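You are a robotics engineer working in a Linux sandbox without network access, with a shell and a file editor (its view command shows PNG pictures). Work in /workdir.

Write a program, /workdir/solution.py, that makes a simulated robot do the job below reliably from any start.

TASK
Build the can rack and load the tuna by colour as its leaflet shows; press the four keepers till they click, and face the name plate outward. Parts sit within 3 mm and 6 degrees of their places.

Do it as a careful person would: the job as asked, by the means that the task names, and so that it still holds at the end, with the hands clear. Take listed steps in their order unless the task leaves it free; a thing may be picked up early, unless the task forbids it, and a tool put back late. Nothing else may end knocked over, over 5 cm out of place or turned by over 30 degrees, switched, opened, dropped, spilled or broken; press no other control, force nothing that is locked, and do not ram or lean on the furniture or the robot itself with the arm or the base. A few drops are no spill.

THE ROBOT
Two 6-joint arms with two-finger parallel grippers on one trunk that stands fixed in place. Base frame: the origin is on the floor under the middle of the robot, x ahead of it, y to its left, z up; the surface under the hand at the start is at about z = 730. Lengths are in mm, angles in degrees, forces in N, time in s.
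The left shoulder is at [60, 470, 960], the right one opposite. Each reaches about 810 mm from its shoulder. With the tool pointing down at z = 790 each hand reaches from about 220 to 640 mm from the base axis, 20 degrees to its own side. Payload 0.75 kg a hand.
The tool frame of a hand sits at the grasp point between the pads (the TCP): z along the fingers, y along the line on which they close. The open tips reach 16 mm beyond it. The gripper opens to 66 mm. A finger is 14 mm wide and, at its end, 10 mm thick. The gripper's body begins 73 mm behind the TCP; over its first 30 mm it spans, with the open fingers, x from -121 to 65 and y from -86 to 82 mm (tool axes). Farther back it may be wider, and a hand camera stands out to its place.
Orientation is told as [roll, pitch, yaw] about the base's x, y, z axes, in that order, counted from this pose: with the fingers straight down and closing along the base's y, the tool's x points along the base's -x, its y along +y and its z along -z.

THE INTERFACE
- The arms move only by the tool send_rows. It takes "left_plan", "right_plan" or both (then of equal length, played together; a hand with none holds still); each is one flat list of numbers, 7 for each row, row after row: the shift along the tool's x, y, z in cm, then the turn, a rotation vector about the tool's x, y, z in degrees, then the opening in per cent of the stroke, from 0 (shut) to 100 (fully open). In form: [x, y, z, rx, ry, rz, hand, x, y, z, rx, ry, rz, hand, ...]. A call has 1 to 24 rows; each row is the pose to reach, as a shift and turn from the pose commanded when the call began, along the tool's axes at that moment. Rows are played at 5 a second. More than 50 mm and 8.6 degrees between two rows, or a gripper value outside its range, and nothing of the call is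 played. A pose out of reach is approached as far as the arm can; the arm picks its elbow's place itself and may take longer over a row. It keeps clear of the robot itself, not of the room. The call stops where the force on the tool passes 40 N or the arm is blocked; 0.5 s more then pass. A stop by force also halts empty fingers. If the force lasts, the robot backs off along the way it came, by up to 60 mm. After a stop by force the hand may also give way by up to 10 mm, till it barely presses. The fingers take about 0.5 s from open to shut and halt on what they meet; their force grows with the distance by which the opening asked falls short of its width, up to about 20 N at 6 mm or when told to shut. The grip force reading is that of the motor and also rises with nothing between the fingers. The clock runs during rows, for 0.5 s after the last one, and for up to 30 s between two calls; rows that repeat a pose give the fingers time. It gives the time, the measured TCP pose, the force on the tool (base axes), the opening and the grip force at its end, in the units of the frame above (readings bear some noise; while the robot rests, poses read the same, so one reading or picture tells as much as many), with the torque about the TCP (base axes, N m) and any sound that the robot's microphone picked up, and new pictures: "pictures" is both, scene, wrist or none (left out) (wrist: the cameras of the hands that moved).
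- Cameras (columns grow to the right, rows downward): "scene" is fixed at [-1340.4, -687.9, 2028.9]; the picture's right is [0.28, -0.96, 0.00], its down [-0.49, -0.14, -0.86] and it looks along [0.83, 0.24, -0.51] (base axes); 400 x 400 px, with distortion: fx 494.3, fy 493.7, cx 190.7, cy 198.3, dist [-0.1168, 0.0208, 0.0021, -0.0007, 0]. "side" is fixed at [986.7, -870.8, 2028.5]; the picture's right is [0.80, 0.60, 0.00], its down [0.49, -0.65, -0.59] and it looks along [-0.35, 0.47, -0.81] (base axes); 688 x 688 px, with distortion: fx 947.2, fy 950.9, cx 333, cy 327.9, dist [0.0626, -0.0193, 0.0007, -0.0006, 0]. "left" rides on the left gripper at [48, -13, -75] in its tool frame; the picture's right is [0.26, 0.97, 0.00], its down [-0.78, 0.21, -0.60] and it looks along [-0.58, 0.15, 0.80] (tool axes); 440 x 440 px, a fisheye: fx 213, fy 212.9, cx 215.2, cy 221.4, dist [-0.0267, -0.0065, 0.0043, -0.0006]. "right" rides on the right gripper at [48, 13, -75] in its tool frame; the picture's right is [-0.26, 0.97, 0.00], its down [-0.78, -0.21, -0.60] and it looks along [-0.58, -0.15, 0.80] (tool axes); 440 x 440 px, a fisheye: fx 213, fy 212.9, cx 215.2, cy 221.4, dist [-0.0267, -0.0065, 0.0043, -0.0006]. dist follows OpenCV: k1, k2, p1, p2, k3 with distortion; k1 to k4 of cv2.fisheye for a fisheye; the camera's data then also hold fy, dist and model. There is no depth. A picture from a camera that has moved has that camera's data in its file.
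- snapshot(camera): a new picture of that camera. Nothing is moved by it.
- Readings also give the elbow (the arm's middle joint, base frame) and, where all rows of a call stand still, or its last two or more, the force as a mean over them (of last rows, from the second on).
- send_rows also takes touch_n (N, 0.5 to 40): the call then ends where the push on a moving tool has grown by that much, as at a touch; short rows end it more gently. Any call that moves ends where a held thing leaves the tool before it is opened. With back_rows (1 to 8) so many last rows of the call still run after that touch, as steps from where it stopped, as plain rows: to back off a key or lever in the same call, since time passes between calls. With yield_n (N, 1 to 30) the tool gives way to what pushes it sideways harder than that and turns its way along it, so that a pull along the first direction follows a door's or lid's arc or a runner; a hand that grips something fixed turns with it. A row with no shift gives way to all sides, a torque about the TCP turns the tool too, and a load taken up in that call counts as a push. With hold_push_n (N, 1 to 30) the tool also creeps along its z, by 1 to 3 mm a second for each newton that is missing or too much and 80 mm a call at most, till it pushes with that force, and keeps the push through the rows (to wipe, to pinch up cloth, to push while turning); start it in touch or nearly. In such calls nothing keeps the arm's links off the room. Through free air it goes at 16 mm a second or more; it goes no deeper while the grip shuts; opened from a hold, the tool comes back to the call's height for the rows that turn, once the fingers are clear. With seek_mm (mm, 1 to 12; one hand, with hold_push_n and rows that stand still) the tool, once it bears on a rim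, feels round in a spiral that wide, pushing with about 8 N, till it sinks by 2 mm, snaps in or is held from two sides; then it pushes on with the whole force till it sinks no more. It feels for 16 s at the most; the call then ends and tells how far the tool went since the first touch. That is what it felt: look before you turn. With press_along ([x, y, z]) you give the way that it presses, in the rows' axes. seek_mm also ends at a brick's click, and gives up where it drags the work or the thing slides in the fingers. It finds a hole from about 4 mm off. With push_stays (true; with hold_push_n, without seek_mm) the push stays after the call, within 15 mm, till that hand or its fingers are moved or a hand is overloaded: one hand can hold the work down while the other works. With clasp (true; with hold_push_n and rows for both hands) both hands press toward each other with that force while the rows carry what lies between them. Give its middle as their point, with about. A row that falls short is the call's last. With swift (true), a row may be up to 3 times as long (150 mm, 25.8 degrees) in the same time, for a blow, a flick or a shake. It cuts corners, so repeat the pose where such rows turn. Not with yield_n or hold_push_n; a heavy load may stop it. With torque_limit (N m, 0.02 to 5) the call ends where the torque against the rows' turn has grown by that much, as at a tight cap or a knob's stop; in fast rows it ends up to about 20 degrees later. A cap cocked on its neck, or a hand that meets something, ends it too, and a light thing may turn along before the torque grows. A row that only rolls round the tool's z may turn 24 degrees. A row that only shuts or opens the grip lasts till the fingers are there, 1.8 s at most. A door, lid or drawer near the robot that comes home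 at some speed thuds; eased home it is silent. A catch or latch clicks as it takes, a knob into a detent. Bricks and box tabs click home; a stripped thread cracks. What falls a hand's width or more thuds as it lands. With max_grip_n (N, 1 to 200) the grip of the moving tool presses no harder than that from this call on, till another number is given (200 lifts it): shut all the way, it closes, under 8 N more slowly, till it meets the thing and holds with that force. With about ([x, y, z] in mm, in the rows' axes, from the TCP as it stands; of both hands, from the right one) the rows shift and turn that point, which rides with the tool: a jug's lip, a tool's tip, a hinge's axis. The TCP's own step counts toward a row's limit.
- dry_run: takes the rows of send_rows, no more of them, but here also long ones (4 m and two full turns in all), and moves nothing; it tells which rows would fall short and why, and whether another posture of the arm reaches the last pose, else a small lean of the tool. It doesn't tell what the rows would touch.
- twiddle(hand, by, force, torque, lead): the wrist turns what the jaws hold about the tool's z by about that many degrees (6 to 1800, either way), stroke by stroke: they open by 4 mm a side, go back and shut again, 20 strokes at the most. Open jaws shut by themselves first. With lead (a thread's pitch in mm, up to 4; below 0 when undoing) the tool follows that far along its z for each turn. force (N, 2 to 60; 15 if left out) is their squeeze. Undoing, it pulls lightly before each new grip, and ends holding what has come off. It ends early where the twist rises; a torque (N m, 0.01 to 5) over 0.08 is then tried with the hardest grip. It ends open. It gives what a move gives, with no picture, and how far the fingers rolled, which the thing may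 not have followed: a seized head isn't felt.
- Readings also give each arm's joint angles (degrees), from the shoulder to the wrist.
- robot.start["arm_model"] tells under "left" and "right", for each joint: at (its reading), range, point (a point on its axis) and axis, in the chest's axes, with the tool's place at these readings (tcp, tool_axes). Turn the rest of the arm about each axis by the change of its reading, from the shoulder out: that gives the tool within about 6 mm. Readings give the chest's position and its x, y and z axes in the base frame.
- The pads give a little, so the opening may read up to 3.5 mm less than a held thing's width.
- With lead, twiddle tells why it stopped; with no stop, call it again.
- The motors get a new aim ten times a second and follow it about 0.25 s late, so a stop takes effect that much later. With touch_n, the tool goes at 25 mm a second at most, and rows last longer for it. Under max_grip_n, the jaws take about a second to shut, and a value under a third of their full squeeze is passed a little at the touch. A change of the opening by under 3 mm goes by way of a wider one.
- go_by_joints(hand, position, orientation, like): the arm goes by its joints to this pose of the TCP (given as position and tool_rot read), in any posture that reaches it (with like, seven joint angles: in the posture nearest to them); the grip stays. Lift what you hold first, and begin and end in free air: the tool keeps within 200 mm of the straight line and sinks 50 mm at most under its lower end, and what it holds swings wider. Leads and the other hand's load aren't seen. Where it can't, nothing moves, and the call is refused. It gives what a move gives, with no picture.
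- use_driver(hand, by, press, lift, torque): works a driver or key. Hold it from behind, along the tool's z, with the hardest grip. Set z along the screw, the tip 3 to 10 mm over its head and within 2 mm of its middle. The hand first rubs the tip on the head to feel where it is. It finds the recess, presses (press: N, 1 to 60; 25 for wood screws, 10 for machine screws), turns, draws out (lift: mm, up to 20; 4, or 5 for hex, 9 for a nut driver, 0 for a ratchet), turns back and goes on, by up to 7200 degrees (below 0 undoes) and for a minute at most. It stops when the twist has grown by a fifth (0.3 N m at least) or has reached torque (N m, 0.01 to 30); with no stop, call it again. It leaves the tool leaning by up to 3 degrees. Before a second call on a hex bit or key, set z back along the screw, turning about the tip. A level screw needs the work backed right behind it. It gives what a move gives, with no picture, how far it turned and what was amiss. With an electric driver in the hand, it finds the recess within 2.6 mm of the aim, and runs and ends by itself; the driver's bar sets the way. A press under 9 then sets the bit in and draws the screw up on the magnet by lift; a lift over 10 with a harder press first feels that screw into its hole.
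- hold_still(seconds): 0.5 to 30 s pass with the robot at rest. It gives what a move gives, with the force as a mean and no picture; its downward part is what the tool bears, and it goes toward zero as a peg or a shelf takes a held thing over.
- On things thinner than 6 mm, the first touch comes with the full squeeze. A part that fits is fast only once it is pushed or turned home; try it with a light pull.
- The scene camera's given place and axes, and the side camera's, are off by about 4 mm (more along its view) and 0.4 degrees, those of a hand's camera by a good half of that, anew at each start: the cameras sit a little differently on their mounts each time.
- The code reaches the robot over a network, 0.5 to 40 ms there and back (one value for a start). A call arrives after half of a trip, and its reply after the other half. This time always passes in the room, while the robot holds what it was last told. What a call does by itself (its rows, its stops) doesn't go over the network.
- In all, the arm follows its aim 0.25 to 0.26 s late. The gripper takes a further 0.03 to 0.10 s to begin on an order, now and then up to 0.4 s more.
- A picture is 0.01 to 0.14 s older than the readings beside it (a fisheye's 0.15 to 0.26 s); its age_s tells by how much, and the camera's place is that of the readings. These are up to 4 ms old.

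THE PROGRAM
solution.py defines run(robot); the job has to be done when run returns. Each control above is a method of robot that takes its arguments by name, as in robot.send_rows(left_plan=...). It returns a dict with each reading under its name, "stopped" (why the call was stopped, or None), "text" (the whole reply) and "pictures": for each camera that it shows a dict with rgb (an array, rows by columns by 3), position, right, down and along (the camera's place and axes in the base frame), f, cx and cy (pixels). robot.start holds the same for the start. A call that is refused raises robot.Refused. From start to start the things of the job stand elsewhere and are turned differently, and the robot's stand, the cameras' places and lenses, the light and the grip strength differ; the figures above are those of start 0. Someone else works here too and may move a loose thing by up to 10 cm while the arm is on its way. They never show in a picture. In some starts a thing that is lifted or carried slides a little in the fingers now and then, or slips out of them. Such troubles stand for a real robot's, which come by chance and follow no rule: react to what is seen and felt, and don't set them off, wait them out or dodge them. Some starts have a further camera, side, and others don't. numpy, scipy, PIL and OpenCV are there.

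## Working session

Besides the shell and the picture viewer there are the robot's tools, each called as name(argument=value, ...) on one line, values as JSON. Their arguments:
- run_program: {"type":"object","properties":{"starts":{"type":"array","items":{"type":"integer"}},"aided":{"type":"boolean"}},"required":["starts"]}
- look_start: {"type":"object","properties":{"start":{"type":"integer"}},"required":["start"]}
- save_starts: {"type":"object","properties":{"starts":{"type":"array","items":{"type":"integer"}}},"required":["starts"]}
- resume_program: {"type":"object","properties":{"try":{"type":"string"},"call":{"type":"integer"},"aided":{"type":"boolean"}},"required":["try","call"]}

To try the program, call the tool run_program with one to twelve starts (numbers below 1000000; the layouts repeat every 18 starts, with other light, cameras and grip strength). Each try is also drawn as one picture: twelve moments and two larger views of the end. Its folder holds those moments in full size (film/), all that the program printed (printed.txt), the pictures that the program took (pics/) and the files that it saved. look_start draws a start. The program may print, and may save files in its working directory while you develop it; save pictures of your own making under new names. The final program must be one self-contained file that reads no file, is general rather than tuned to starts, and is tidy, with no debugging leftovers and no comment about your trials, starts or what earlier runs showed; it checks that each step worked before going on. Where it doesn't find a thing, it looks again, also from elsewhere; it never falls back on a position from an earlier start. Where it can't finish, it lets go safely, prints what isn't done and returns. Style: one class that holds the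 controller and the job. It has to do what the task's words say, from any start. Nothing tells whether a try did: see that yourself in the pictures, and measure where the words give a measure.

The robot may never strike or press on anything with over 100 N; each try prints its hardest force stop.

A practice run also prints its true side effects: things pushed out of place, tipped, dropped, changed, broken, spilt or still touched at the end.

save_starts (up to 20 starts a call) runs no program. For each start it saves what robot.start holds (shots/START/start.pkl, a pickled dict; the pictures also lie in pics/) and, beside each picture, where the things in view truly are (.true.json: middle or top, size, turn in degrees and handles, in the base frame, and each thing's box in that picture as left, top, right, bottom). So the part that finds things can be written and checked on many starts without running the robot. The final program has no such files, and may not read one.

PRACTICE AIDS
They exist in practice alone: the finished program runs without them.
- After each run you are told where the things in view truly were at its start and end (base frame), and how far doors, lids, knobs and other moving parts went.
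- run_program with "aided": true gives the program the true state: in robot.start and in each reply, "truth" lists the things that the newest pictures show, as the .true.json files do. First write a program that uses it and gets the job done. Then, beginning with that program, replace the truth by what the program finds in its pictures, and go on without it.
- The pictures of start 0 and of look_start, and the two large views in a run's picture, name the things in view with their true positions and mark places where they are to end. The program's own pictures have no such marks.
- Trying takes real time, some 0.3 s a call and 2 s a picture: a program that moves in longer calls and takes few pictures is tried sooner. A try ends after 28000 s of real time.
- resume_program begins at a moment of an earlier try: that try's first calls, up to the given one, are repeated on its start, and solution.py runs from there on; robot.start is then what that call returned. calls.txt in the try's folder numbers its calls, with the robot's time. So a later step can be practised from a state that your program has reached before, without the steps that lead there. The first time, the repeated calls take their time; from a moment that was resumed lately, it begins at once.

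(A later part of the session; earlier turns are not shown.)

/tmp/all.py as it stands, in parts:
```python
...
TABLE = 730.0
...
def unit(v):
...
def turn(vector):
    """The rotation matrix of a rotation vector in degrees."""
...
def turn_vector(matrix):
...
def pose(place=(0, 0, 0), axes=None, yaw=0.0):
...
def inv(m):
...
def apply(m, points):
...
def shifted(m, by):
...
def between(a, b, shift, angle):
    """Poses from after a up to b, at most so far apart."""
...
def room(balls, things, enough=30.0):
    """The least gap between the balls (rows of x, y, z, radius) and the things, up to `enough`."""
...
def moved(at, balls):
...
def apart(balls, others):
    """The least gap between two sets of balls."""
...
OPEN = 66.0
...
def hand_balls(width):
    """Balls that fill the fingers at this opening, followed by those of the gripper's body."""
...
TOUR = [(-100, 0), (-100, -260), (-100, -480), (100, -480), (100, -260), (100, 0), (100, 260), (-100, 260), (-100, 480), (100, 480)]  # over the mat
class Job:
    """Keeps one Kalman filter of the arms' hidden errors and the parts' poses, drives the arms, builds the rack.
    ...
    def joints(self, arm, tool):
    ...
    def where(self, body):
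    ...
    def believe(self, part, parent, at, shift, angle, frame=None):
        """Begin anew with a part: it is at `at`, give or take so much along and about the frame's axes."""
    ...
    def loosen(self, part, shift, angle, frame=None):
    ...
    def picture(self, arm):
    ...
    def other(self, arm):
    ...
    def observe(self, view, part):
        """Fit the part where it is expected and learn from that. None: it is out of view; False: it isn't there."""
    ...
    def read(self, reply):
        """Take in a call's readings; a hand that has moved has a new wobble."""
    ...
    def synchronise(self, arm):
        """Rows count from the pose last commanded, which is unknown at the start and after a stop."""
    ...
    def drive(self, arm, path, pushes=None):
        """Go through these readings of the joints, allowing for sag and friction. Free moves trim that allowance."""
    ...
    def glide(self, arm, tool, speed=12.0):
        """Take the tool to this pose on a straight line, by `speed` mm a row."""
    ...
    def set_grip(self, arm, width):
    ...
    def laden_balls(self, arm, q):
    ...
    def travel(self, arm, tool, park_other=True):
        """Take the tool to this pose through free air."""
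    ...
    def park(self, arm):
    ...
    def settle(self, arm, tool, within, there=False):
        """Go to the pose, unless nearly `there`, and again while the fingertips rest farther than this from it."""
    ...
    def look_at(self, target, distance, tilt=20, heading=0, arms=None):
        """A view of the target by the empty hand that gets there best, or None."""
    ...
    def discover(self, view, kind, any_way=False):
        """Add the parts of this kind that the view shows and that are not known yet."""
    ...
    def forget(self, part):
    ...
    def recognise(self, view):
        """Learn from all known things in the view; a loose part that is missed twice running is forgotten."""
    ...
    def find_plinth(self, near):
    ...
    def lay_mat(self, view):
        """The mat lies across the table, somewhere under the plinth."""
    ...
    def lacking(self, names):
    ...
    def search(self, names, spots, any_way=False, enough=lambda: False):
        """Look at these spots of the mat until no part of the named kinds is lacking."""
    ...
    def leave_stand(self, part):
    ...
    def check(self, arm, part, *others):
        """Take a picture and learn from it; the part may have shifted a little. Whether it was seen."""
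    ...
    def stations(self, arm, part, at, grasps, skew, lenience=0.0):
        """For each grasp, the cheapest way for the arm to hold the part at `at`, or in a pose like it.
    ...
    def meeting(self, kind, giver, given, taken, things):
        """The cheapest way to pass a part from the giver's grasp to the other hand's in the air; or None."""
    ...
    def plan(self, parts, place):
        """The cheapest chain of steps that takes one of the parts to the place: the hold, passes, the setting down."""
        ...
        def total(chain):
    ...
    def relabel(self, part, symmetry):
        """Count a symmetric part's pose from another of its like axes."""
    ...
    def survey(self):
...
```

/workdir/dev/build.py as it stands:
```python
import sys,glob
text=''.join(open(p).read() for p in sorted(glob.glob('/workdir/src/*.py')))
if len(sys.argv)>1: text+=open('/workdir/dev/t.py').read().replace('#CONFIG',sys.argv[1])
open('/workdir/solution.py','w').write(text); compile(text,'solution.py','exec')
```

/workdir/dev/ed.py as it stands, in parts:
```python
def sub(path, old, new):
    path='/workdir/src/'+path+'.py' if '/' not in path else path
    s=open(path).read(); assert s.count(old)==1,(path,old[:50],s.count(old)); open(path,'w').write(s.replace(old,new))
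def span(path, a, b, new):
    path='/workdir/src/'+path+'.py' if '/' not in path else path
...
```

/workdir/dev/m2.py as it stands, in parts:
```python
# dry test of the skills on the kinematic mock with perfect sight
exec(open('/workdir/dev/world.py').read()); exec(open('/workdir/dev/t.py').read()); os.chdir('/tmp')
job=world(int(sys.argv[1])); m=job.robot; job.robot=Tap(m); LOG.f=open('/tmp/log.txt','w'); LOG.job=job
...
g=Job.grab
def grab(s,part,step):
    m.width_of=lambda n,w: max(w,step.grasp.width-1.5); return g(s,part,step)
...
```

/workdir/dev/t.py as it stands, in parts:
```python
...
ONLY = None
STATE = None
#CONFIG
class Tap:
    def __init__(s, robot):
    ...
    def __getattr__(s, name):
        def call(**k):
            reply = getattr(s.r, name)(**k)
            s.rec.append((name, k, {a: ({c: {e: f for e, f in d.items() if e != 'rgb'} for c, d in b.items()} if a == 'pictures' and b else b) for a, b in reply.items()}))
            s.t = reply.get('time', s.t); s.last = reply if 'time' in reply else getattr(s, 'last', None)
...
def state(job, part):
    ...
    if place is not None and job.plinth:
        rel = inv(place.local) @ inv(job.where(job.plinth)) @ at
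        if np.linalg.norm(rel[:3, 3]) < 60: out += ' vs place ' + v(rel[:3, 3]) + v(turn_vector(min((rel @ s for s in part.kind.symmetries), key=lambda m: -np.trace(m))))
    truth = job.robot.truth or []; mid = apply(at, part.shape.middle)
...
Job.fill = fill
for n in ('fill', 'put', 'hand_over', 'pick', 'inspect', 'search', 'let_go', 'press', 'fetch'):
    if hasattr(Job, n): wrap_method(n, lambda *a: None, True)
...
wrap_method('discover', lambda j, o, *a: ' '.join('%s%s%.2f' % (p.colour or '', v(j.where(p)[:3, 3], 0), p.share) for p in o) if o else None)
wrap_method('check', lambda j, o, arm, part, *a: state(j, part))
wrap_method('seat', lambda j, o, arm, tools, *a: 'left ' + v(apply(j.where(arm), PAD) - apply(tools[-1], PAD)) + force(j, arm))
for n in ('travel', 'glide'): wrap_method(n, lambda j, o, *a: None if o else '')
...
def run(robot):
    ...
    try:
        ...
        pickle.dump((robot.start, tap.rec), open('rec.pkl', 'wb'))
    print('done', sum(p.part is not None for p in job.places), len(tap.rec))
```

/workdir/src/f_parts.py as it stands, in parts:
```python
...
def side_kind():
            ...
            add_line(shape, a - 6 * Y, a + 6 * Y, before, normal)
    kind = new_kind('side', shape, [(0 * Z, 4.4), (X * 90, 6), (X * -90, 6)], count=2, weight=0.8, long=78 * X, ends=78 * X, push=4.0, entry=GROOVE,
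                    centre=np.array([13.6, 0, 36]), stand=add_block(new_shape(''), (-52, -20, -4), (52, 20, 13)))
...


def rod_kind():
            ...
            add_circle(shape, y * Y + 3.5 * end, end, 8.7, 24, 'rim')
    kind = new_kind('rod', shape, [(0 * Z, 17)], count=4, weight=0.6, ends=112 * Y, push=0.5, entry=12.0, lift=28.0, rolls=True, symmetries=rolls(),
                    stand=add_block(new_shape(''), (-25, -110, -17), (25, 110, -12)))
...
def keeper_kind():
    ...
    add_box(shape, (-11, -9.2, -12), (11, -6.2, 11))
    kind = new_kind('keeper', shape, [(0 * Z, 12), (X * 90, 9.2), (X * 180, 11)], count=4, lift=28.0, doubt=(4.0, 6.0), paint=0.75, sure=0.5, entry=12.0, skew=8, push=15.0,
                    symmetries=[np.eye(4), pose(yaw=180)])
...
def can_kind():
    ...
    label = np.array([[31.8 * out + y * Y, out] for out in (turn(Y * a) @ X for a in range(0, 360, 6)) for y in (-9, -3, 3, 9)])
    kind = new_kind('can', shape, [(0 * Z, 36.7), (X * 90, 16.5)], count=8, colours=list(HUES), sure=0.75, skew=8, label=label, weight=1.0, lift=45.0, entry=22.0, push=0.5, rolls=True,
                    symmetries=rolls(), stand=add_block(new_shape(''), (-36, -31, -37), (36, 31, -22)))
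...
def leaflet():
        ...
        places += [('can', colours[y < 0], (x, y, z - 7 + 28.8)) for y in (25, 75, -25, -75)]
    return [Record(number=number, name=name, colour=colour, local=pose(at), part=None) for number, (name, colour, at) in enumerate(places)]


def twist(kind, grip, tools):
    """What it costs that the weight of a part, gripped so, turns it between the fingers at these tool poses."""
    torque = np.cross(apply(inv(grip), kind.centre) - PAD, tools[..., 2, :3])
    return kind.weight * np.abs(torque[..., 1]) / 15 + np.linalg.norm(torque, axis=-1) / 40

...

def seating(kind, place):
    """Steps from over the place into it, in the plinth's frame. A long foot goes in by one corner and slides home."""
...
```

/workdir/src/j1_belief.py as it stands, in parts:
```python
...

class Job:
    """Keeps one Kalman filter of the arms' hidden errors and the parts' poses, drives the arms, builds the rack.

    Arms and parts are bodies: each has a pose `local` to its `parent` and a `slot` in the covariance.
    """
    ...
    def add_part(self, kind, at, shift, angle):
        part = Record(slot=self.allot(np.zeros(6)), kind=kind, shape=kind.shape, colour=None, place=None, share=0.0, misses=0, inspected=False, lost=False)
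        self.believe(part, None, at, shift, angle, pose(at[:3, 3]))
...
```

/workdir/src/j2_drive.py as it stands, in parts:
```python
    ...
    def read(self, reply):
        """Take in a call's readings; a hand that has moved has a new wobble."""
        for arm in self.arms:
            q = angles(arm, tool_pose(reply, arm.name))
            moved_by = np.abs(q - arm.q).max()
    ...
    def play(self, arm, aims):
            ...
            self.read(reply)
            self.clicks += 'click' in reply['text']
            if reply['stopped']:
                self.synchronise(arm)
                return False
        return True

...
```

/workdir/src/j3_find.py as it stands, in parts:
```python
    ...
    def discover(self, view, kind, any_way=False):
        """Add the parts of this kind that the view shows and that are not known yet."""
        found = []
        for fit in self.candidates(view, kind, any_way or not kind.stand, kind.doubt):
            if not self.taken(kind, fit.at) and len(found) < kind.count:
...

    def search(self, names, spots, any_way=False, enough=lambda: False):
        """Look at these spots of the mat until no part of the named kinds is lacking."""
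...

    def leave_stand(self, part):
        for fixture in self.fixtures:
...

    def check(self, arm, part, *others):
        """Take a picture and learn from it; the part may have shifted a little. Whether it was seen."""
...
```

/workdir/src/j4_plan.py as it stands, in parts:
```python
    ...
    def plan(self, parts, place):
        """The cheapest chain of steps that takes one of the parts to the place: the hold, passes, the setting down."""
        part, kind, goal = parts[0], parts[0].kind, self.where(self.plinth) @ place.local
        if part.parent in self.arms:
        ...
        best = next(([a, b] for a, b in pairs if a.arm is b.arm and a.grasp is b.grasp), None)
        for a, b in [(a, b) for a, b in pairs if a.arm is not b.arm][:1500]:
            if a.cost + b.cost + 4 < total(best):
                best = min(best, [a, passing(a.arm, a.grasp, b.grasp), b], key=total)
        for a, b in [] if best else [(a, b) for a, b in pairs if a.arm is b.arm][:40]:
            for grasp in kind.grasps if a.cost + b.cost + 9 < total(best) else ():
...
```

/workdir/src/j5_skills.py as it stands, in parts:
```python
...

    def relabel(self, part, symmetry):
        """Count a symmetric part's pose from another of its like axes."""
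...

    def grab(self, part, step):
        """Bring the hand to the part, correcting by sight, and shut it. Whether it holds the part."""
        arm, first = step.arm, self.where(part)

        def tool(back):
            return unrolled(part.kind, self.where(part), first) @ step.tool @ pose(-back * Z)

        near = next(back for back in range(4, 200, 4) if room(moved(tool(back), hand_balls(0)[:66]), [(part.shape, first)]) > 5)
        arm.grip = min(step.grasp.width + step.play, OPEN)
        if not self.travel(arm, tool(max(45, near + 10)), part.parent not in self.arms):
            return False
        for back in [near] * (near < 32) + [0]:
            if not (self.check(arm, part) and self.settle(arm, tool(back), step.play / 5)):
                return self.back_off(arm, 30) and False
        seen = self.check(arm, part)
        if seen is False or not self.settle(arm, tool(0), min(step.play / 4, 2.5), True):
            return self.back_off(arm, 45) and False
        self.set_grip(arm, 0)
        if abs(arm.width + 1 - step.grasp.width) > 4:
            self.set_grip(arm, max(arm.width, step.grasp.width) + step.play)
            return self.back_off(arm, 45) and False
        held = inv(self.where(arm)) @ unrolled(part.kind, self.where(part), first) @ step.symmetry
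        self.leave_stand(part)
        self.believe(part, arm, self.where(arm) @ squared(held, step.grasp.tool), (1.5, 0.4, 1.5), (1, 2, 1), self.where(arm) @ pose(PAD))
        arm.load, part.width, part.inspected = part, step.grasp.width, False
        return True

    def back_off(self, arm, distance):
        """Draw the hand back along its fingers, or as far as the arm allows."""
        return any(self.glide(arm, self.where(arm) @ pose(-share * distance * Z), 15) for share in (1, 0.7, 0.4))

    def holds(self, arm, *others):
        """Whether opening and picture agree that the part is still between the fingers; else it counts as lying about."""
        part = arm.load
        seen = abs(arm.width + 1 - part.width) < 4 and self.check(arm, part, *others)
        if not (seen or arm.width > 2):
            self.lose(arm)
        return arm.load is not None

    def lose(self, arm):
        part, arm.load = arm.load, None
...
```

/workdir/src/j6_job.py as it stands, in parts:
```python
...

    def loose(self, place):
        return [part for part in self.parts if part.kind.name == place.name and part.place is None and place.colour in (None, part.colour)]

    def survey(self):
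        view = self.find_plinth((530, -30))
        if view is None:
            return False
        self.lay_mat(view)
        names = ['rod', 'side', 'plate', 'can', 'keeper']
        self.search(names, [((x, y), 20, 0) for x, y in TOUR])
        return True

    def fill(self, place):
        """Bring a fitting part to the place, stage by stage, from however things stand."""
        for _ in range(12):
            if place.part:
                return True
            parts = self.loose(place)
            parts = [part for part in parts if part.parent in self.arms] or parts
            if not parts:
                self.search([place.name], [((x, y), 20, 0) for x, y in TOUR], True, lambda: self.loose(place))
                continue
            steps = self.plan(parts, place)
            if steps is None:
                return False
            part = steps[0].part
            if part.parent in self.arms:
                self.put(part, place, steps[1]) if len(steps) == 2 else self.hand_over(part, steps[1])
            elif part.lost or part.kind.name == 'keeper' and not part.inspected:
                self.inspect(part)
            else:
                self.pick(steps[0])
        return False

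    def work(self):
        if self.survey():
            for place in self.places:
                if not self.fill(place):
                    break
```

```bash
cd /workdir; python - <<'EOF'
exec(open('dev/ed.py').read())
span('f_parts','    return [Record(number=number','\n\n\ndef twist','''    places = [Record(number=number, name=name, colour=colour, local=pose(at), base=None, part=None) for number, (name, colour, at) in enumerate(places)]
    for place in places:
        if place.name == 'keeper':
            place.base = places[int(place.local[1, 3] > 0)]
    return places''')
span('f_parts','def seating(',None,'''def seating(kind, attempt):
    """Steps from over a place into it, in its frame. A long foot goes in by one corner and slides home."""
    aside = 0.8 * (attempt > 1) * turn(Z * 137 * attempt) @ X
    if kind.long is None:
        return [pose(aside + (kind.entry + 4) * Z), pose(aside)]
    corner = kind.long * (-1) ** attempt
    along = unit(corner)
    tilt = turn(np.cross(Z, along) * np.degrees(4 / np.linalg.norm(corner)))
    stages = ((-3, 4, tilt), (-3, -4, tilt), (2, -4.5, tilt), (1.5, -5.5, None), (0, -kind.entry, None))
    return [pose(corner + aside + slide * along + (kind.entry + height) * Z, axes) @ pose(-corner) for slide, height, axes in stages]


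def misfit(kind, at):
    """The shift and the turn by which a part at this pose, in its place's frame, is off."""
    nearest = max(at @ kind.symmetries, key=np.trace)
    return at[:3, 3], turn_vector(unrolled(kind, nearest, np.eye(4)))
''')
sub('f_parts',"[(0 * Z, 4.4), (X * 90, 6), (X * -90, 6)]","[(0 * Z, 4), (X * 90, 6), (X * -90, 6)]")
sub('f_parts',"[(0 * Z, 17)]","[(0 * Z, 17), (0 * Z, 8.7)]")
sub('f_parts',"[(0 * Z, 36.7), (X * 90, 16.5)]","[(0 * Z, 36.7), (0 * Z, 32.5), (X * 90, 16.5)]")
sub('f_parts','skew=8, push=15.0,','skew=8, push=3.0,')
sub('f_parts','''    return kind.weight * np.abs(torque[..., 1]) / 15 + np.linalg.norm(torque, axis=-1) / 40''','''    return kind.weight * np.abs(torque[..., 1]) / 25 + np.linalg.norm(torque, axis=-1) / 50''')
sub('j1_belief','inspected=False, lost=False)','failures=0, inspected=False, lost=False, handled=False)')
span('j1_belief','TOUR = ','\n\n\nclass Job','''TOUR = [((-110, 0), 35, 0), ((-60, -280), 10, 0), ((-120, -430), 15, 0), ((100, -420), 15, 0), ((100, -210), 15, 0),
        ((100, 270), 15, 0), ((-80, 280), 10, 0)]  # spots of the mat, with the tilt and heading of the look
ROUND = [((x, y), tilt, heading) for tilt, heading in ((25, -40), (10, 0), (30, 40)) for y in (0, -240, -460, 240, 440) for x in (-100, 100)]''')
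sub('j2_drive','''            self.clicks += 'click' in reply['text']
            if reply['stopped']:
                self.synchronise(arm)
                return False
''','''            dropped = arm.load and arm.grip == 0 and arm.width < 0.4 * arm.load.width
            if dropped:
                self.lose(arm)
            if reply['stopped']:
                self.synchronise(arm)
            if reply['stopped'] or dropped:
                return False
''')
sub('j2_drive','''has a new wobble."""
''','''has a new wobble."""
        self.clicks += any(line.startswith('heard') and ('snap' in line or 'click' in line) for line in reply['text'].splitlines())
''')
span('j3_find','    def search(','    def leave_stand','''    def look_over(self, spot, tilt, heading, kinds, any_way):
        """Look at a spot of the mat for parts of these kinds."""
        view = self.look_at(apply(self.where(self.mat), (*spot, 0)), 280, tilt, heading)
        if view:
            self.recognise(view)
            for kind in kinds:
                self.discover(view, kind, any_way)

    def inspect(self, part):
        """Find a loose part anew from close by, however it lies now; failing that, look round its place."""
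        kind, target = part.kind, apply(self.where(part), part.shape.middle)
        target[2] = min(target[2], TABLE + 60)
        self.leave_stand(part)
        looks = [(110 + 1.4 * kind.shape.radius, 30, 0), (280, 10, 0)] + [(280, 30, -50), (280, 30, 50)] * part.lost
        found = []
        for distance, tilt, heading in looks:
            view = None if found else self.look_at(target, distance, tilt, heading)
            if view:
                if part in self.parts:
                    self.forget(part)
                self.recognise(view)
                found = self.discover(view, kind, True)
                for new in found:
                    if np.linalg.norm(apply(self.where(new), kind.shape.middle) - target) < (150 if part.lost else 25):
                        new.failures, new.handled = part.failures, part.handled
                        new.inspected = distance < 280 and new.share > 0.55
                        new.failures += not (new.inspected or part.lost)
        if part in self.parts:
            self.forget(part)

''')
span('j3_find','    def check(',None,'''    def check(self, arm, part, *marks):
        """Take a picture and learn from it, first where the marks are. Whether the part was seen."""
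        view = self.picture(arm)
        for mark in marks:
            self.loosen(mark, (0.15, 0.15, 0), 0.1 if mark.place else (0, 0, 0.03))
            mark.misses = (mark.misses + 1) * (self.observe(view, mark) is False)
        return self.follow(view, part)

    def follow(self, view, part):
        """Observe a part that may have shifted a little where it lies, or between the fingers."""
        for shift, angle in ((0.4, 0.6), (3, 6), (7, 20)):
            if part.parent in self.arms:
                self.loosen(part, np.multiply(shift, (1, 0.2, 1)), np.multiply(angle, (0.2, 1, 0.2)), self.where(part.parent) @ pose(PAD))
            else:
                self.loosen(part, np.multiply(shift, (1, 1, 0.5)), np.multiply(angle, (0.3, 0.3, 0.4)), pose(self.where(part)[:3, 3]))
            seen = self.observe(view, part)
            if seen is not False:
                return seen
        return False
''')
sub('j4_plan','self.where(self.plinth) @ place.local','self.goal(place)')
sub('j4_plan','''        found = []
        for grasp, tool''','''        costs += 3 * part.failures
        found = []
        for grasp, tool''')
span('j5_skills','    def relabel(','    def grab(','''    def goal(self, place):
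        """Where a place is; one that rests on another goes with that one's part."""
        if place.base and place.base.part:
            return self.where(place.base.part) @ inv(place.base.local) @ place.local
        return self.where(self.plinth) @ place.local

''')
span('j5_skills','    def grab(',None,'''    def grab(self, part, step):
        """Bring the hand to the part, correcting by sight, and shut it. Whether it holds the part."""
        arm, first, offered = step.arm, self.where(part), part.parent in self.arms

        def tool(back):
            return unrolled(part.kind, self.where(part), first) @ step.tool @ pose(-back * Z)

        near = next(back for back in range(4, 200, 4) if room(moved(tool(back), hand_balls(0)[:66]), [(part.shape, first)]) > 5)
        arm.grip = min(step.grasp.width + step.play, OPEN)
        if not self.travel(arm, tool(max(45, near + 10)), not offered):
            return False
        there = all((self.check(arm, part) or offered) and self.settle(arm, tool(back), step.play / 5) for back in [near] * (near < 32) + [0])
        if there and (self.check(arm, part) is not False or offered) and self.settle(arm, tool(0), min(step.play / 4, 2.5), True):
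            self.set_grip(arm, 0)
            if abs(arm.width + 0.7 - step.grasp.width) < min(3.5, 0.6 * step.grasp.width):
                held = inv(self.where(arm)) @ unrolled(part.kind, self.where(part), first) @ step.symmetry
                self.leave_stand(part)
                self.believe(part, arm, self.where(arm) @ squared(held, step.grasp.tool), (1.5, 0.4, 1.5), (1, 2, 1), self.where(arm) @ pose(PAD))
                arm.load, part.width, part.handled = part, step.grasp.width, True
                return True
            self.set_grip(arm, max(arm.width, step.grasp.width) + step.play)
        self.back_off(arm, 45)
        return False

    def back_off(self, arm, distance):
        """Draw the hand back along its fingers, or as far as the arm allows."""
        return any(self.glide(arm, self.where(arm) @ pose(-share * distance * Z), 15) for share in (1, 0.7, 0.4))

    def holds(self, arm, *marks):
        """Whether the hand still holds its part; a picture tells how."""
        if arm.load:
            arm.load.misses = 0 if self.check(arm, arm.load, *marks) else arm.load.misses + 1
        return arm.load is not None

    def lose(self, arm):
        part, arm.load = arm.load, None
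        self.believe(part, None, self.where(part), 20, 20)
        part.lost = True

    def pick(self, step):
        arm, part = step.arm, step.part
        if self.grab(part, step):
            self.glide(arm, shifted(self.where(arm), part.kind.lift * Z), 8)
            self.holds(arm)
        else:
            part.lost, part.failures = True, part.failures + 1

    def hand_over(self, part, step):
        giver, taker, width = part.parent, step.arm, part.width
        offer = step.at @ inv(part.local)
        if apart(self.laden_balls(giver, self.joints(giver, offer)), self.laden_balls(taker, taker.q)) < 60:
            self.park(taker)
        if self.travel(giver, offer, False) and self.holds(giver) and self.grab(part, step):
            giver.load = None
            self.set_grip(giver, width + 12)
            self.back_off(giver, 60)
            self.park(giver)
            self.holds(taker)

    def put(self, part, place, step):
        """Carry the part over its place, line it up by sight, seat it, let go and see that it sits."""
        arm, kind, first = part.parent, part.kind, part.local
        marks = [self.plinth] + [other.part for other in self.places if other.part and other.name in ('side', 'rod')]

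        def tool(by):
            return self.goal(place) @ by @ step.tool @ first @ inv(unrolled(kind, part.local, first))

        def lined_up(by):
            for _ in range(3):
                if not (self.glide(arm, tool(by)) and self.holds(arm, *marks)):
                    return False
                if np.linalg.norm(apply(self.where(arm), PAD) - apply(tool(by), PAD)) < 2.5:
                    break
            return True

        if not (self.travel(arm, tool(pose((kind.entry + 22) * Z))) and self.holds(arm, *marks)):
            return
        for attempt in range(4):
            way, clicks = seating(kind, attempt), self.clicks
            if not lined_up(way[0]):
                return
            self.seat(arm, [tool(by) for by in way], kind.push)
            if kind.name == 'keeper':
                for push in (16, 28):
                    if arm.load and self.clicks == clicks and self.height(part, place) < 7.5:
                        self.seat(arm, [tool(way[-1])], push)
            if not self.holds(arm, *marks):
                return
            if self.clicks > clicks if kind.name == 'keeper' else self.height(part, place) < 2.8:
                self.let_go(arm, step.play)
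                return self.judge(arm, part, place)
        self.glide(arm, shifted(self.where(arm), (kind.entry + 10) * Z), 8)

    def seat(self, arm, tools, push):
        """Go slowly through the tool poses and end by pushing down with this force."""
        stops = [stop for a, b in zip([self.where(arm), *tools], tools) for stop in between(a, b, 1.5, 1.0)]
        ramp = np.linspace(0, 1, int(push / 3) + 3)[1:]
        pushes = np.outer(np.r_[np.zeros(len(stops)), ramp], -push * Z)
        self.drive(arm, [self.joints(arm, stop) for stop in stops + stops[-1:] * len(ramp)], pushes)

    def height(self, part, place):
        """How far the part's highest end stands above where it belongs."""
        return apply(inv(self.goal(place)) @ self.where(part), np.outer((1, -1), part.kind.ends))[:, 2].max()

    def let_go(self, arm, play):
        part, arm.load = arm.load, None
        self.drive(arm, [arm.q], [0 * Z])
        self.believe(part, self.plinth, self.where(part), 1.5, 1.5)
        self.set_grip(arm, part.width + min(play, 12))
        self.back_off(arm, 55)

    def judge(self, arm, part, place):
        """Count the place as filled if the part is seen to sit in it."""
        seen = self.check(arm, part, self.plinth)
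        for tilt, heading in ((25, 0), (25, 45), (25, -45)):
            view = None if seen else self.look_at(self.goal(place)[:3, 3], 230, tilt, heading)
            if view:
                self.observe(view, self.plinth)
                seen = self.follow(view, part)
        shift, angle = misfit(part.kind, inv(self.goal(place)) @ self.where(part))
        if seen and (np.abs(shift) < (3.5, 2.6, 3.5)).all() and np.linalg.norm(angle) < 5:
            part.place, place.part = place, part
        else:
            part.place, place.part, part.lost = None, None, not seen
''')
span('j6_job','    def loose(',None,'''    def survey(self):
        """Find the plinth, the mat and the parts on and beside it."""
        view = self.find_plinth((530, -30))
        if view is None:
            return False
        self.lay_mat(view)
        standing = ['rod', 'side', 'plate', 'can']
        for number, look in enumerate(TOUR + ROUND[:10]):
            if number < len(TOUR) or self.lacking(standing):
                self.look_over(*look, self.lacking(standing) + [self.kinds['keeper']], False)
        return True

    def loose(self, place):
        """The parts that could fill the place; if one of them is in a hand, only that."""
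        parts = [part for part in self.parts
                 if part.kind.name == place.name and place.colour in (None, part.colour) and not part.place and part.failures < 4]
        return [part for part in parts if part.parent in self.arms] or parts

    def advance(self, place, parts):
        """Do the next stage of bringing one of the parts to the place. False if there is no way."""
        if parts[0].parent in self.arms:
            steps = self.plan(parts, place)
            if steps and len(steps) == 2:
                self.put(parts[0], place, steps[1])
            elif steps:
                self.hand_over(parts[0], steps[1])
            return steps is not None
        lost, astray = [part for part in parts if part.lost], [part for part in parts if part.handled]
        steps = None if lost else astray and self.plan(astray, place) or self.plan(parts, place)
        if steps is None:
            part = min(lost or parts, key=lambda part: part.failures)
            part.failures += not lost
            self.inspect(part)
        elif place.name == 'keeper' and not steps[0].part.inspected:
            self.inspect(steps[0].part)
        else:
            self.pick(steps[0])
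        return True

    def fill(self, place):
        """Bring a fitting part to the place, stage by stage, from however things stand."""
        looks = iter(TOUR + ROUND)
        for _ in range(24):
            while not (place.part or self.loose(place)) and (look := next(looks, None)):
                self.look_over(*look, [self.kinds[place.name]], True)
            if place.part or not (self.loose(place) and self.advance(place, self.loose(place))):
                break
        if all(other.part for other in self.places if other.name == place.name):
            for phantom in [part for part in self.parts if part.kind.name == place.name and not part.place]:
                self.forget(phantom)
        return place.part is not None

    def work(self):
        if self.survey() and all(self.fill(place) for place in self.places):
            for arm in self.arms:
                self.park(arm)
''')
s=open('dev/t.py').read()
s=s.replace("for n in ('fill', 'put', 'hand_over', 'pick', 'inspect', 'search', 'let_go', 'press', 'fetch'):","for n in ('fill', 'put', 'hand_over', 'pick', 'inspect', 'look_over', 'press', 'set_down', 'review'):")
s=s.replace("rel = inv(place.local) @ inv(job.where(job.plinth)) @ at","rel = inv(job.goal(place)) @ at")
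s=s.replace("v(rel[:3, 3]) + v(turn_vector(min((rel @ s for s in part.kind.symmetries), key=lambda m: -np.trace(m))))","''.join(map(v, misfit(part.kind, rel)))")
s=s.replace("lambda j, o, arm, part, *a: state(j, part))","lambda j, o, arm, part, *a: state(j, part) + ''.join(' MISS' + tag(m) for m in a if m.misses))")
s=s.replace("+ force(j, arm))","+ force(j, arm) + ' push %.0f' % a[0])\nwrap_method('judge', lambda j, o, arm, part, place: 'OK' if place.part else 'REJECTED')")
s=s.replace("            reply = getattr(s.r, name)(**k)\n","            if len(s.rec) > CAP: raise RuntimeError('cap')\n            reply = getattr(s.r, name)(**k)\n").replace("STATE = None\n","STATE = None\nCAP = 800\n")
s=s.replace("print('done', sum(p.part is not None for p in job.places), len(tap.rec))","print('done', sum(p.part is not None for p in job.places), len(tap.rec), 'cpu %.0f wall %.0f' % (time.process_time(), time.time() - T0))").replace("class Tap:","T0 = time.time()\nclass Tap:")
open('dev/t.py','w').write(s)
s=open('dev/m2.py').read().replace("for p in job.places","Job.judge=lambda s,arm,part,place: (vars(part).update(place=place),vars(place).update(part=part),s.believe(part,s.plinth,s.goal(place),1,1))\nse=Job.seat\ndef seat(s,*a): s.clicks+=1; se(s,*a)\nJob.seat=seat\nfor p in job.places")
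open('dev/m2.py','w').write(s)
EOF
export OMP_NUM_THREADS=1; (timeout 500 python dev/p2.py 4 12 5 0 > /tmp/a.txt 2>&1 &) ; timeout 500 python dev/m2.py 1; grep -c "" /tmp/log.txt; grep -n "False\|None  *$" /tmp/log.txt | cut -c1-150 | head; sleep 20; cat /tmp/a.txt
```

```text
si 1 si 1 ro 1 ro 1 ro 1 ro 1 ke 1 ke 1 ke 1 ke 1 pl 1 ca 1 ca 1 ca 1 ca 1 ca 1 ca 1 ca 1 ca 1 254 143 559.5999999999995
292
4 38s si:NONE(75,40) si:L8/8 ro:LR7[9s] ro:L6[7s] ro:L7[5s] ro:L6[3s] ke:RL8 ke:R5/4 ke:RL8 ke:R2 pl:R4 ca:R3 ca:RL10 ca:R5 ca:R5 ca:R2 ca:R6 ca:R5 ca:R4
```

```bash
cd /workdir; cat > /tmp/d.py <<'EOF'
exec(open('/workdir/dev/world.py').read())
job=world(4); place=job.places[0]; c=[p for p in job.parts if p.kind.name=='side']; K=c[0].kind
def g(s): return '%s(%.0f,%.0f)%+.0f%s:%.0f'%(s.arm.name[0],*apply(s.grasp.tool,PAD)[[0,2]],np.degrees(np.arctan2(s.grasp.tool[0,2],-s.grasp.tool[2,2])),'+-'[int(s.grasp.tool[1,1]<0)],s.cost)
S=[s for a in job.arms for s in job.stations(a,c[0],job.where(c[0]),K.grasps,16)]; E=[s for a in job.arms for s in job.stations(a,c[0],job.goal(place),K.grasps,0)]
print(*map(g,S)); print(*map(g,E))
EOF
OMP_NUM_THREADS=1 python /tmp/d.py; cat /tmp/a.txt
```

```text
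l(-63,20)+60+:7 l(-63,20)+45+:6 l(-63,20)+45-:6 l(-63,20)+30+:7 l(-63,20)+30-:6 l(-63,20)+15+:6 l(-63,20)+15-:5 l(-63,20)+0+:5 l(-63,20)+0-:5 l(-63,20)-15+:9 l(-39,30)+75+:12 l(-39,30)+60+:5 l(-39,30)+45+:4 l(-39,30)+45-:4 l(-39,30)+30+:4 l(-39,30)+30-:4 l(-39,30)+15+:4 l(-39,30)+15-:4 l(-39,30)+0+:5 l(-39,30)+0-:4 l(-39,30)-15+:8 l(-39,30)-15-:8 l(-12,27)+60+:5 l(-12,27)+45+:3 l(-12,27)+45-:3 l(-12,27)+30+:3 l(-12,27)+30-:3 l(-12,27)+15+:3 l(-12,27)+15-:3 l(-12,27)+0+:5 l(-12,27)+0-:5 l(-12,27)-15+:10 l(14,42)+45+:2 l(14,42)+45-:2 l(14,42)+30+:1 l(14,42)+30-:1 l(14,42)+15+:2 l(14,42)+15-:2 l(14,42)+0+:5 l(14,42)+0-:5 l(14,42)-15+:9 l(14,42)-15-:9 l(14,60)+60+:2 l(14,60)+60-:1 l(14,60)+45+:2 l(14,60)+45-:1 l(14,60)+30+:1 l(14,60)+30-:1 l(14,60)+15+:2 l(14,60)+15-:2 l(14,60)+0+:5 l(14,60)+0-:4 l(14,60)-15+:9 l(14,60)-15-:9 l(39,70)+60+:3 l(39,70)+60-:3 l(39,70)+45+:3 l(39,70)+45-:3 l(39,70)+30+:3 l(39,70)+30-:3 l(39,70)+15+:4 l(39,70)+15-:4 l(39,70)+0+:8 l(39,70)+0-:7 l(39,70)-15+:12 l(39,70)-15-:12 l(62,58)+60+:5 l(62,58)+45+:4 l(62,58)+45-:4 l(62,58)+30+:5 l(62,58)+30-:4 l(62,58)+15+:7 l(62,58)+15-:7 l(62,58)+0+:11 l(62,58)+0-:10
r(-39,30)+45+:4 r(-39,30)+45-:4 r(-39,30)+30+:4 r(-39,30)+30-:4 r(-39,30)+15+:4 r(-39,30)+15-:4 r(-39,30)+0+:4 r(-39,30)+0-:4 r(-12,27)+60+:4 r(-12,27)+45+:3 r(-12,27)+45-:3 r(-12,27)+30+:2 r(-12,27)+30-:3 r(-12,27)+15+:2 r(-12,27)+15-:3 r(14,42)+45+:1 r(14,42)+45-:1 r(14,42)+30+:1 r(14,42)+30-:1 r(14,42)+15+:1 r(14,42)+15-:1 r(14,60)+60+:1 r(14,60)+45+:1 r(14,60)+45-:1 r(14,60)+30+:1 r(14,60)+30-:1 r(14,60)+15+:1 r(14,60)+15-:1 r(39,70)+60+:3 r(39,70)+60-:3 r(39,70)+45+:2 r(39,70)+45-:2 r(39,70)+30+:2 r(39,70)+30-:2 r(39,70)+15-:3 r(62,58)+60+:4 r(62,58)+45+:4 r(62,58)+45-:4 r(62,58)+30+:3 r(62,58)+30-:4
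4 38s si:NONE(75,40) si:L8/8 ro:LR7[9s] ro:L6[7s] ro:L7[5s] ro:L6[3s] ke:RL8 ke:R5/4 ke:RL8 ke:R2 pl:R4 ca:R3 ca:RL10 ca:R5 ca:R5 ca:R2 ca:R6 ca:R5 ca:R4
12 38s si:NONE(77,44) si:L7/6 ro:LR7[9s] ro:L6[7s] ro:L7[5s] ro:L6[3s] ke:RL8 ke:R2 ke:RL8 ke:R7/6 pl:R4 ca:R3 ca:RL9 ca:R5 ca:R5 ca:R2 ca:R6 ca:R4 ca:R4
5 34s si:LR9 si:L2 ro:L6[8s] ro:L6[6s] ro:L6[5s] ro:L6 ke:RL7 ke:R2 ke:RL8 ke:RLR9 pl:R4 ca:R3 ca:R7 ca:R5 ca:R5 ca:R2 ca:R6 ca:R4 ca:R4
```

```bash
cd /workdir; cat >> /tmp/d.py <<'EOF'
things=job.things(); out=[]; t=time.time()
for a in S:
    for b in E:
        m=job.meeting(K,a.arm,a.grasp,b.grasp,things)
        if m: out.append((a.cost+b.cost+m.cost,g(a),g(b),round(m.cost,1)))
print(time.time()-t,len(out)); [print(o) for o in sorted(out)[:8]]
EOF
sed -i 's/^print(\*map.*//' /tmp/d.py; OMP_NUM_THREADS=1 python /tmp/d.py; tail -1 /tmp/a.txt
```

```text
0.5045933723449707 51
(np.float64(13.42981678319018), 'l(-63,20)+60+:7', 'r(14,42)+15+:1', np.float64(5.8))
(np.float64(13.950164797215812), 'l(-63,20)+60+:7', 'r(14,60)+15+:1', np.float64(6.3))
(np.float64(14.940389554725684), 'l(14,42)+0+:5', 'r(-12,27)+60+:4', np.float64(5.2))
(np.float64(15.124075667125961), 'l(39,70)+0+:8', 'r(14,60)+60+:1', np.float64(5.9))
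(np.float64(15.883670953497127), 'l(14,60)+0+:5', 'r(-39,30)+45-:4', np.float64(6.9))
(np.float64(16.230142058499727), 'l(39,70)+0-:7', 'r(-12,27)+45-:3', np.float64(6.1))
(np.float64(16.528896881121234), 'l(39,70)+0+:8', 'r(-12,27)+45-:3', np.float64(5.8))
(np.float64(16.816665139425652), 'l(14,60)-15-:9', 'r(-12,27)+45-:3', np.float64(5.5))
0 34s si:LR13 si:L16/10 ro:LR7[8s] ro:LR7[6s] ro:LR7[6s] ro:L7 ke:RL14/8 ke:R2 ke:R6/2 ke:R2 pl:R4 ca:R3 ca:R6 ca:R5 ca:R5 ca:R2 ca:R5 ca:R4 ca:R4
```

```bash
cd /workdir; python - <<'EOF'
exec(open('dev/ed.py').read())
sub('j4_plan','''        for a, b in [(a, b) for a, b in pairs if a.arm is not b.arm][:1500]:
            if a.cost + b.cost + 4 < total(best):''','''        for a, b in pairs:
            if a.arm is not b.arm and a.cost + b.cost + 4 < total(best):''')
sub('j4_plan','is b.arm][:40]','is b.arm][:150]')
EOF
python dev/build.py "CAP=650"
```

```text
(no output)
```

run_program(starts=[5,9,0,10,12,7])

```text
start 5: the program ran to its end; ended at 1282 s after 432 calls; force stops 0; side effects: none; picture: runs/012_start5/film.png
truly, at the start (base frame, mm): bamboo plinth middle [536.0, -55.0, 752.0], turned -90.0 degrees; stepped side middle [564.0, 227.0, 789.0], turned 180.0 degrees; stepped side middle [616.0, 227.0, 789.0], turned 180.0 degrees; collared rod middle [358.0, 227.0, 759.0], turned -90.0 degrees; collared rod middle [398.0, 227.0, 759.0], turned -90.0 degrees; collared rod middle [438.0, 227.0, 759.0], turned -90.0 degrees; collared rod middle [478.0, 227.0, 759.0], turned -90.0 degrees; small tuna can middle [374.0, -368.0, 778.0], turned 180.0 degrees; small tuna can middle [484.0, -306.0, 778.0], turned 180.0 degrees; small tuna can middle [374.0, -244.0, 778.0], turned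 180.0 degrees; small tuna can middle [374.0, -430.0, 778.0], turned 180.0 degrees; small tuna can middle [484.0, -368.0, 778.0], turned 180.0 degrees; small tuna can middle [374.0, -306.0, 778.0], turned 180.0 degrees; small tuna can middle [484.0, -244.0, 778.0], turned 180.0 degrees; small tuna can middle [484.0, -430.0, 778.0], turned 180.0 degrees; name plate middle [375.0, -55.0, 764.0], turned -90.0 degrees
truly, at the end (base frame, mm): bamboo plinth middle [536.0, -55.0, 752.0], turned -90.0 degrees; stepped side middle [540.0, -167.0, 793.0], turned -90.0 degrees; stepped side middle [539.0, 58.0, 793.0], turned -90.0 degrees; collared rod middle [554.0, -54.0, 830.0], turned 90.0 degrees; collared rod middle [525.0, -54.0, 785.0], turned -90.0 degrees; collared rod middle [476.0, -55.0, 785.0], turned -90.0 degrees; collared rod middle [602.0, -55.0, 830.0], turned -90.0 degrees; small tuna can middle [374.0, -368.0, 778.0], turned 180.0 degrees; small tuna can middle [484.0, -306.0, 778.0], turned 180.0 degrees; small tuna can middle [374.0, -244.0, 778.0], turned 180.0 degrees; small tuna can middle [374.0, -430.0, 778.0], turned 180.0 degrees; small tuna can middle [484.0, -368.0, 778.0], turned 180.0 degrees; small tuna can middle [374.0, -306.0, 778.0], turned 180.0 degrees; small tuna can middle [484.0, -244.0, 778.0], turned 180.0 degrees; small tuna can middle [484.0, -430.0, 778.0], turned 180.0 degrees; name plate middle [375.0, -55.0, 764.0], turned -90.0 degrees
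done 9 432 cpu 655 wall 2184

start 9: the program ran to its end; ended at 837 s after 400 calls; force stops 0; side effects: none; picture: runs/012_start9/film.png
truly, at the start (base frame, mm): bamboo plinth middle [531.0, -100.0, 752.0], turned -89.0 degrees; stepped side middle [554.0, 182.0, 789.0], turned -179.0 degrees; stepped side middle [606.0, 183.0, 789.0], turned -179.0 degrees; collared rod middle [348.0, 179.0, 759.0], turned -89.0 degrees; collared rod middle [388.0, 179.0, 759.0], turned -89.0 degrees; collared rod middle [428.0, 180.0, 759.0], turned -89.0 degrees; collared rod middle [468.0, 181.0, 759.0], turned -89.0 degrees; small tuna can middle [374.0, -416.0, 778.0], turned -179.0 degrees; small tuna can middle [483.0, -352.0, 778.0], turned -179.0 degrees; small tuna can middle [372.0, -292.0, 778.0], turned -179.0 degrees; small tuna can middle [375.0, -478.0, 778.0], turned -179.0 degrees; small tuna can middle [484.0, -414.0, 778.0], turned -179.0 degrees; small tuna can middle [373.0, -354.0, 778.0], turned -179.0 degrees; small tuna can middle [482.0, -290.0, 778.0], turned -179.0 degrees; small tuna can middle [485.0, -476.0, 778.0], turned -179.0 degrees; name plate middle [370.0, -103.0, 764.0], turned -89.0 degrees
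truly, at the end (base frame, mm): bamboo plinth middle [531.0, -100.0, 752.0], turned -89.0 degrees; stepped side middle [534.0, 11.0, 793.0], turned -89.0 degrees; stepped side middle [537.0, -212.0, 793.0], turned -89.0 degrees; collared rod middle [599.0, -100.0, 830.0], turned -89.0 degrees; collared rod middle [521.0, -101.0, 785.0], turned 91.0 degrees; collared rod middle [472.0, -101.0, 785.0], turned -89.0 degrees; collared rod middle [550.0, -100.0, 830.0], turned -89.0 degrees; small tuna can middle [374.0, -416.0, 778.0], turned -179.0 degrees; small tuna can middle [496.0, -75.0, 813.0], turned 1.0 degrees; small tuna can middle [372.0, -292.0, 778.0], turned -179.0 degrees; small tuna can middle [375.0, -478.0, 778.0], turned -179.0 degrees; small tuna can middle [574.0, -75.0, 858.0], turned 1.0 degrees; small tuna can middle [573.0, -26.0, 858.0], turned 1.0 degrees; small tuna can middle [575.0, -173.0, 858.0], turned 1.0 degrees; small tuna can middle [575.0, -124.0, 858.0], turned 1.0 degrees; name plate middle [446.0, -102.0, 768.0], turned -89.0 degrees
done 16 400 cpu 223 wall 1454

start 0: the program ran to its end; ended at 1569 s after 638 calls; force stops 3, the hardest at 47 N; side effects: none; picture: runs/012_start0/film.png
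truly, at the start (base frame, mm): bamboo plinth middle [586.0, -105.0, 752.0], turned -90.0 degrees; stepped side middle [614.0, 177.0, 789.0], turned 180.0 degrees; stepped side middle [666.0, 177.0, 789.0], turned 180.0 degrees; collared rod middle [408.0, 177.0, 759.0], turned -90.0 degrees; collared rod middle [448.0, 177.0, 759.0], turned -90.0 degrees; collared rod middle [488.0, 177.0, 759.0], turned -90.0 degrees; collared rod middle [528.0, 177.0, 759.0], turned -90.0 degrees; small tuna can middle [424.0, -418.0, 778.0], turned 180.0 degrees; small tuna can middle [534.0, -356.0, 778.0], turned 180.0 degrees; small tuna can middle [424.0, -294.0, 778.0], turned 180.0 degrees; small tuna can middle [424.0, -480.0, 778.0], turned 180.0 degrees; small tuna can middle [534.0, -418.0, 778.0], turned 180.0 degrees; small tuna can middle [424.0, -356.0, 778.0], turned 180.0 degrees; small tuna can middle [534.0, -294.0, 778.0], turned 180.0 degrees; small tuna can middle [534.0, -480.0, 778.0], turned 180.0 degrees; name plate middle [425.0, -105.0, 764.0], turned -90.0 degrees
truly, at the end (base frame, mm): bamboo plinth middle [586.0, -105.0, 752.0], turned -90.0 degrees; stepped side middle [590.0, 7.0, 793.0], turned -90.0 degrees; stepped side middle [590.0, -217.0, 793.0], turned -90.0 degrees; collared rod middle [654.0, -105.0, 830.0], turned -90.0 degrees; collared rod middle [605.0, -105.0, 830.0], turned 90.0 degrees; collared rod middle [576.0, -105.0, 785.0], turned -90.0 degrees; collared rod middle [528.0, -106.0, 785.0], turned -90.0 degrees; small tuna can middle [422.0, -437.0, 778.0], turned 173.0 degrees; small tuna can middle [534.0, -356.0, 778.0], turned -180.0 degrees; small tuna can middle [423.0, -294.0, 778.0], turned -178.0 degrees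; small tuna can middle [424.0, -480.0, 778.0], turned 180.0 degrees; small tuna can middle [545.0, -414.0, 771.0], turned 141.0 degrees; small tuna can middle [409.0, -384.0, 771.0], turned 42.0 degrees; small tuna can middle [534.0, -294.0, 778.0], turned -180.0 degrees; small tuna can middle [552.0, -559.0, 746.0], turned 28.0 degrees; name plate middle [501.0, -105.0, 768.0], turned -90.0 degrees
done 11 638 cpu 573 wall 2528

start 10: the program ran to its end; ended at 734 s after 373 calls; force stops 0; side effects: rack can11 is still touched; picture: runs/012_start10/film.png
truly, at the start (base frame, mm): bamboo plinth middle [486.0, 45.0, 752.0], turned -90.0 degrees; stepped side middle [514.0, 327.0, 789.0], turned 180.0 degrees; stepped side middle [566.0, 327.0, 789.0], turned 180.0 degrees; collared rod middle [308.0, 327.0, 759.0], turned -90.0 degrees; collared rod middle [348.0, 327.0, 759.0], turned -90.0 degrees; collared rod middle [388.0, 327.0, 759.0], turned -90.0 degrees; collared rod middle [428.0, 327.0, 759.0], turned -90.0 degrees; small tuna can middle [324.0, -268.0, 778.0], turned 180.0 degrees; small tuna can middle [434.0, -206.0, 778.0], turned 180.0 degrees; small tuna can middle [324.0, -144.0, 778.0], turned 180.0 degrees; small tuna can middle [324.0, -330.0, 778.0], turned 180.0 degrees; small tuna can middle [434.0, -268.0, 778.0], turned 180.0 degrees; small tuna can middle [324.0, -206.0, 778.0], turned 180.0 degrees; small tuna can middle [434.0, -144.0, 778.0], turned 180.0 degrees; small tuna can middle [434.0, -330.0, 778.0], turned 180.0 degrees; name plate middle [325.0, 45.0, 764.0], turned -90.0 degrees
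truly, at the end (base frame, mm): bamboo plinth middle [486.0, 45.0, 752.0], turned -90.0 degrees; stepped side middle [490.0, 158.0, 793.0], turned -90.0 degrees; stepped side middle [490.0, -67.0, 793.0], turned -90.0 degrees; collared rod middle [505.0, 46.0, 830.0], turned -90.0 degrees; collared rod middle [427.0, 45.0, 785.0], turned -90.0 degrees; collared rod middle [553.0, 46.0, 830.0], turned -90.0 degrees; collared rod middle [475.0, 45.0, 785.0], turned 90.0 degrees; small tuna can middle [324.0, -268.0, 778.0], turned 180.0 degrees; small tuna can middle [434.0, -206.0, 778.0], turned 180.0 degrees; small tuna can middle [324.0, -144.0, 778.0], turned 180.0 degrees; small tuna can middle [324.0, -330.0, 778.0], turned 180.0 degrees; small tuna can middle [529.0, 72.0, 858.0], turned 0.0 degrees; small tuna can middle [323.0, -208.0, 822.0], turned -177.0 degrees; small tuna can middle [434.0, -144.0, 778.0], turned 180.0 degrees; small tuna can middle [432.0, -326.0, 779.0], turned -179.0 degrees; name plate middle [402.0, 45.0, 768.0], turned -90.0 degrees
done 12 373 cpu 226 wall 1339

start 12: the program ran to its end; ended at 1031 s after 636 calls; force stops 0; side effects: rack rod0 is still touched; picture: runs/012_start12/film.png
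truly, at the start (base frame, mm): bamboo plinth middle [578.0, -58.0, 752.0], turned -90.0 degrees; stepped side middle [607.0, 224.0, 789.0], turned 180.0 degrees; stepped side middle [659.0, 224.0, 789.0], turned 180.0 degrees; collared rod middle [401.0, 224.0, 759.0], turned -90.0 degrees; collared rod middle [441.0, 224.0, 759.0], turned -90.0 degrees; collared rod middle [481.0, 224.0, 759.0], turned -90.0 degrees; collared rod middle [521.0, 224.0, 759.0], turned -90.0 degrees; small tuna can middle [415.0, -371.0, 778.0], turned 180.0 degrees; small tuna can middle [525.0, -309.0, 778.0], turned 180.0 degrees; small tuna can middle [415.0, -247.0, 778.0], turned 180.0 degrees; small tuna can middle [415.0, -433.0, 778.0], turned 180.0 degrees; small tuna can middle [525.0, -371.0, 778.0], turned 180.0 degrees; small tuna can middle [415.0, -309.0, 778.0], turned 180.0 degrees; small tuna can middle [525.0, -247.0, 778.0], turned 180.0 degrees; small tuna can middle [525.0, -433.0, 778.0], turned 180.0 degrees; name plate middle [417.0, -58.0, 764.0], turned -90.0 degrees
truly, at the end (base frame, mm): bamboo plinth middle [580.0, -57.0, 752.0], turned -90.0 degrees; stepped side middle [585.0, -169.0, 793.0], turned -90.0 degrees; stepped side middle [585.0, 58.0, 794.0], turned -90.0 degrees; collared rod middle [598.0, -49.0, 862.0], turned 91.0 degrees; collared rod middle [441.0, 224.0, 759.0], turned -90.0 degrees; collared rod middle [599.0, -18.0, 806.0], turned -91.0 degrees; collared rod middle [521.0, 224.0, 759.0], turned -90.0 degrees; small tuna can middle [415.0, -371.0, 778.0], turned 180.0 degrees; small tuna can middle [525.0, -309.0, 778.0], turned 180.0 degrees; small tuna can middle [416.0, -247.0, 778.0], turned 180.0 degrees; small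 tuna can middle [415.0, -433.0, 778.0], turned 180.0 degrees; small tuna can middle [525.0, -371.0, 778.0], turned 180.0 degrees; small tuna can middle [415.0, -309.0, 778.0], turned 180.0 degrees; small tuna can middle [526.0, -247.0, 778.0], turned 180.0 degrees; small tuna can middle [525.0, -433.0, 778.0], turned 180.0 degrees; name plate middle [417.0, -58.0, 764.0], turned -90.0 degrees
done 3 636 cpu 269 wall 2051

start 7: the program ran to its end; ended at 1032 s after 363 calls; force stops 4, the hardest at 43 N; side effects: mills p body was pushed out of place; picture: runs/012_start7/film.png
truly, at the start (base frame, mm): bamboo plinth middle [536.0, -55.0, 752.0], turned -90.0 degrees; stepped side middle [564.0, 227.0, 789.0], turned 180.0 degrees; stepped side middle [616.0, 227.0, 789.0], turned 180.0 degrees; collared rod middle [358.0, 227.0, 759.0], turned -90.0 degrees; collared rod middle [398.0, 227.0, 759.0], turned -90.0 degrees; collared rod middle [438.0, 227.0, 759.0], turned -90.0 degrees; collared rod middle [478.0, 227.0, 759.0], turned -90.0 degrees; small tuna can middle [374.0, -368.0, 778.0], turned 180.0 degrees; small tuna can middle [484.0, -306.0, 778.0], turned 180.0 degrees; small tuna can middle [374.0, -244.0, 778.0], turned 180.0 degrees; small tuna can middle [374.0, -430.0, 778.0], turned 180.0 degrees; small tuna can middle [484.0, -368.0, 778.0], turned 180.0 degrees; small tuna can middle [374.0, -306.0, 778.0], turned 180.0 degrees; small tuna can middle [484.0, -244.0, 778.0], turned 180.0 degrees; small tuna can middle [484.0, -430.0, 778.0], turned 180.0 degrees; name plate middle [375.0, -55.0, 764.0], turned -90.0 degrees
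truly, at the end (base frame, mm): bamboo plinth middle [536.0, -55.0, 752.0], turned -90.0 degrees; stepped side middle [540.0, -167.0, 793.0], turned -90.0 degrees; stepped side middle [540.0, 57.0, 793.0], turned -90.0 degrees; collared rod middle [477.0, -54.0, 785.0], turned 90.0 degrees; collared rod middle [526.0, -54.0, 785.0], turned -90.0 degrees; collared rod middle [556.0, -55.0, 830.0], turned -90.0 degrees; collared rod middle [603.0, -56.0, 830.0], turned -90.0 degrees; small tuna can middle [382.0, -588.0, 746.0], turned -84.0 degrees; small tuna can middle [488.0, -305.0, 778.0], turned -177.0 degrees; small tuna can middle [418.0, -379.0, 771.0], turned 80.0 degrees; small tuna can middle [346.0, -523.0, 746.0], turned 44.0 degrees; small tuna can middle [490.0, -365.0, 778.0], turned -175.0 degrees; small tuna can middle [425.0, -458.0, 779.0], turned 17.0 degrees; small tuna can middle [485.0, -243.0, 778.0], turned -177.0 degrees; small tuna can middle [491.0, -421.0, 778.0], turned 7.0 degrees; name plate middle [375.0, -55.0, 764.0], turned -90.0 degrees
done 6 363 cpu 472 wall 1721
```

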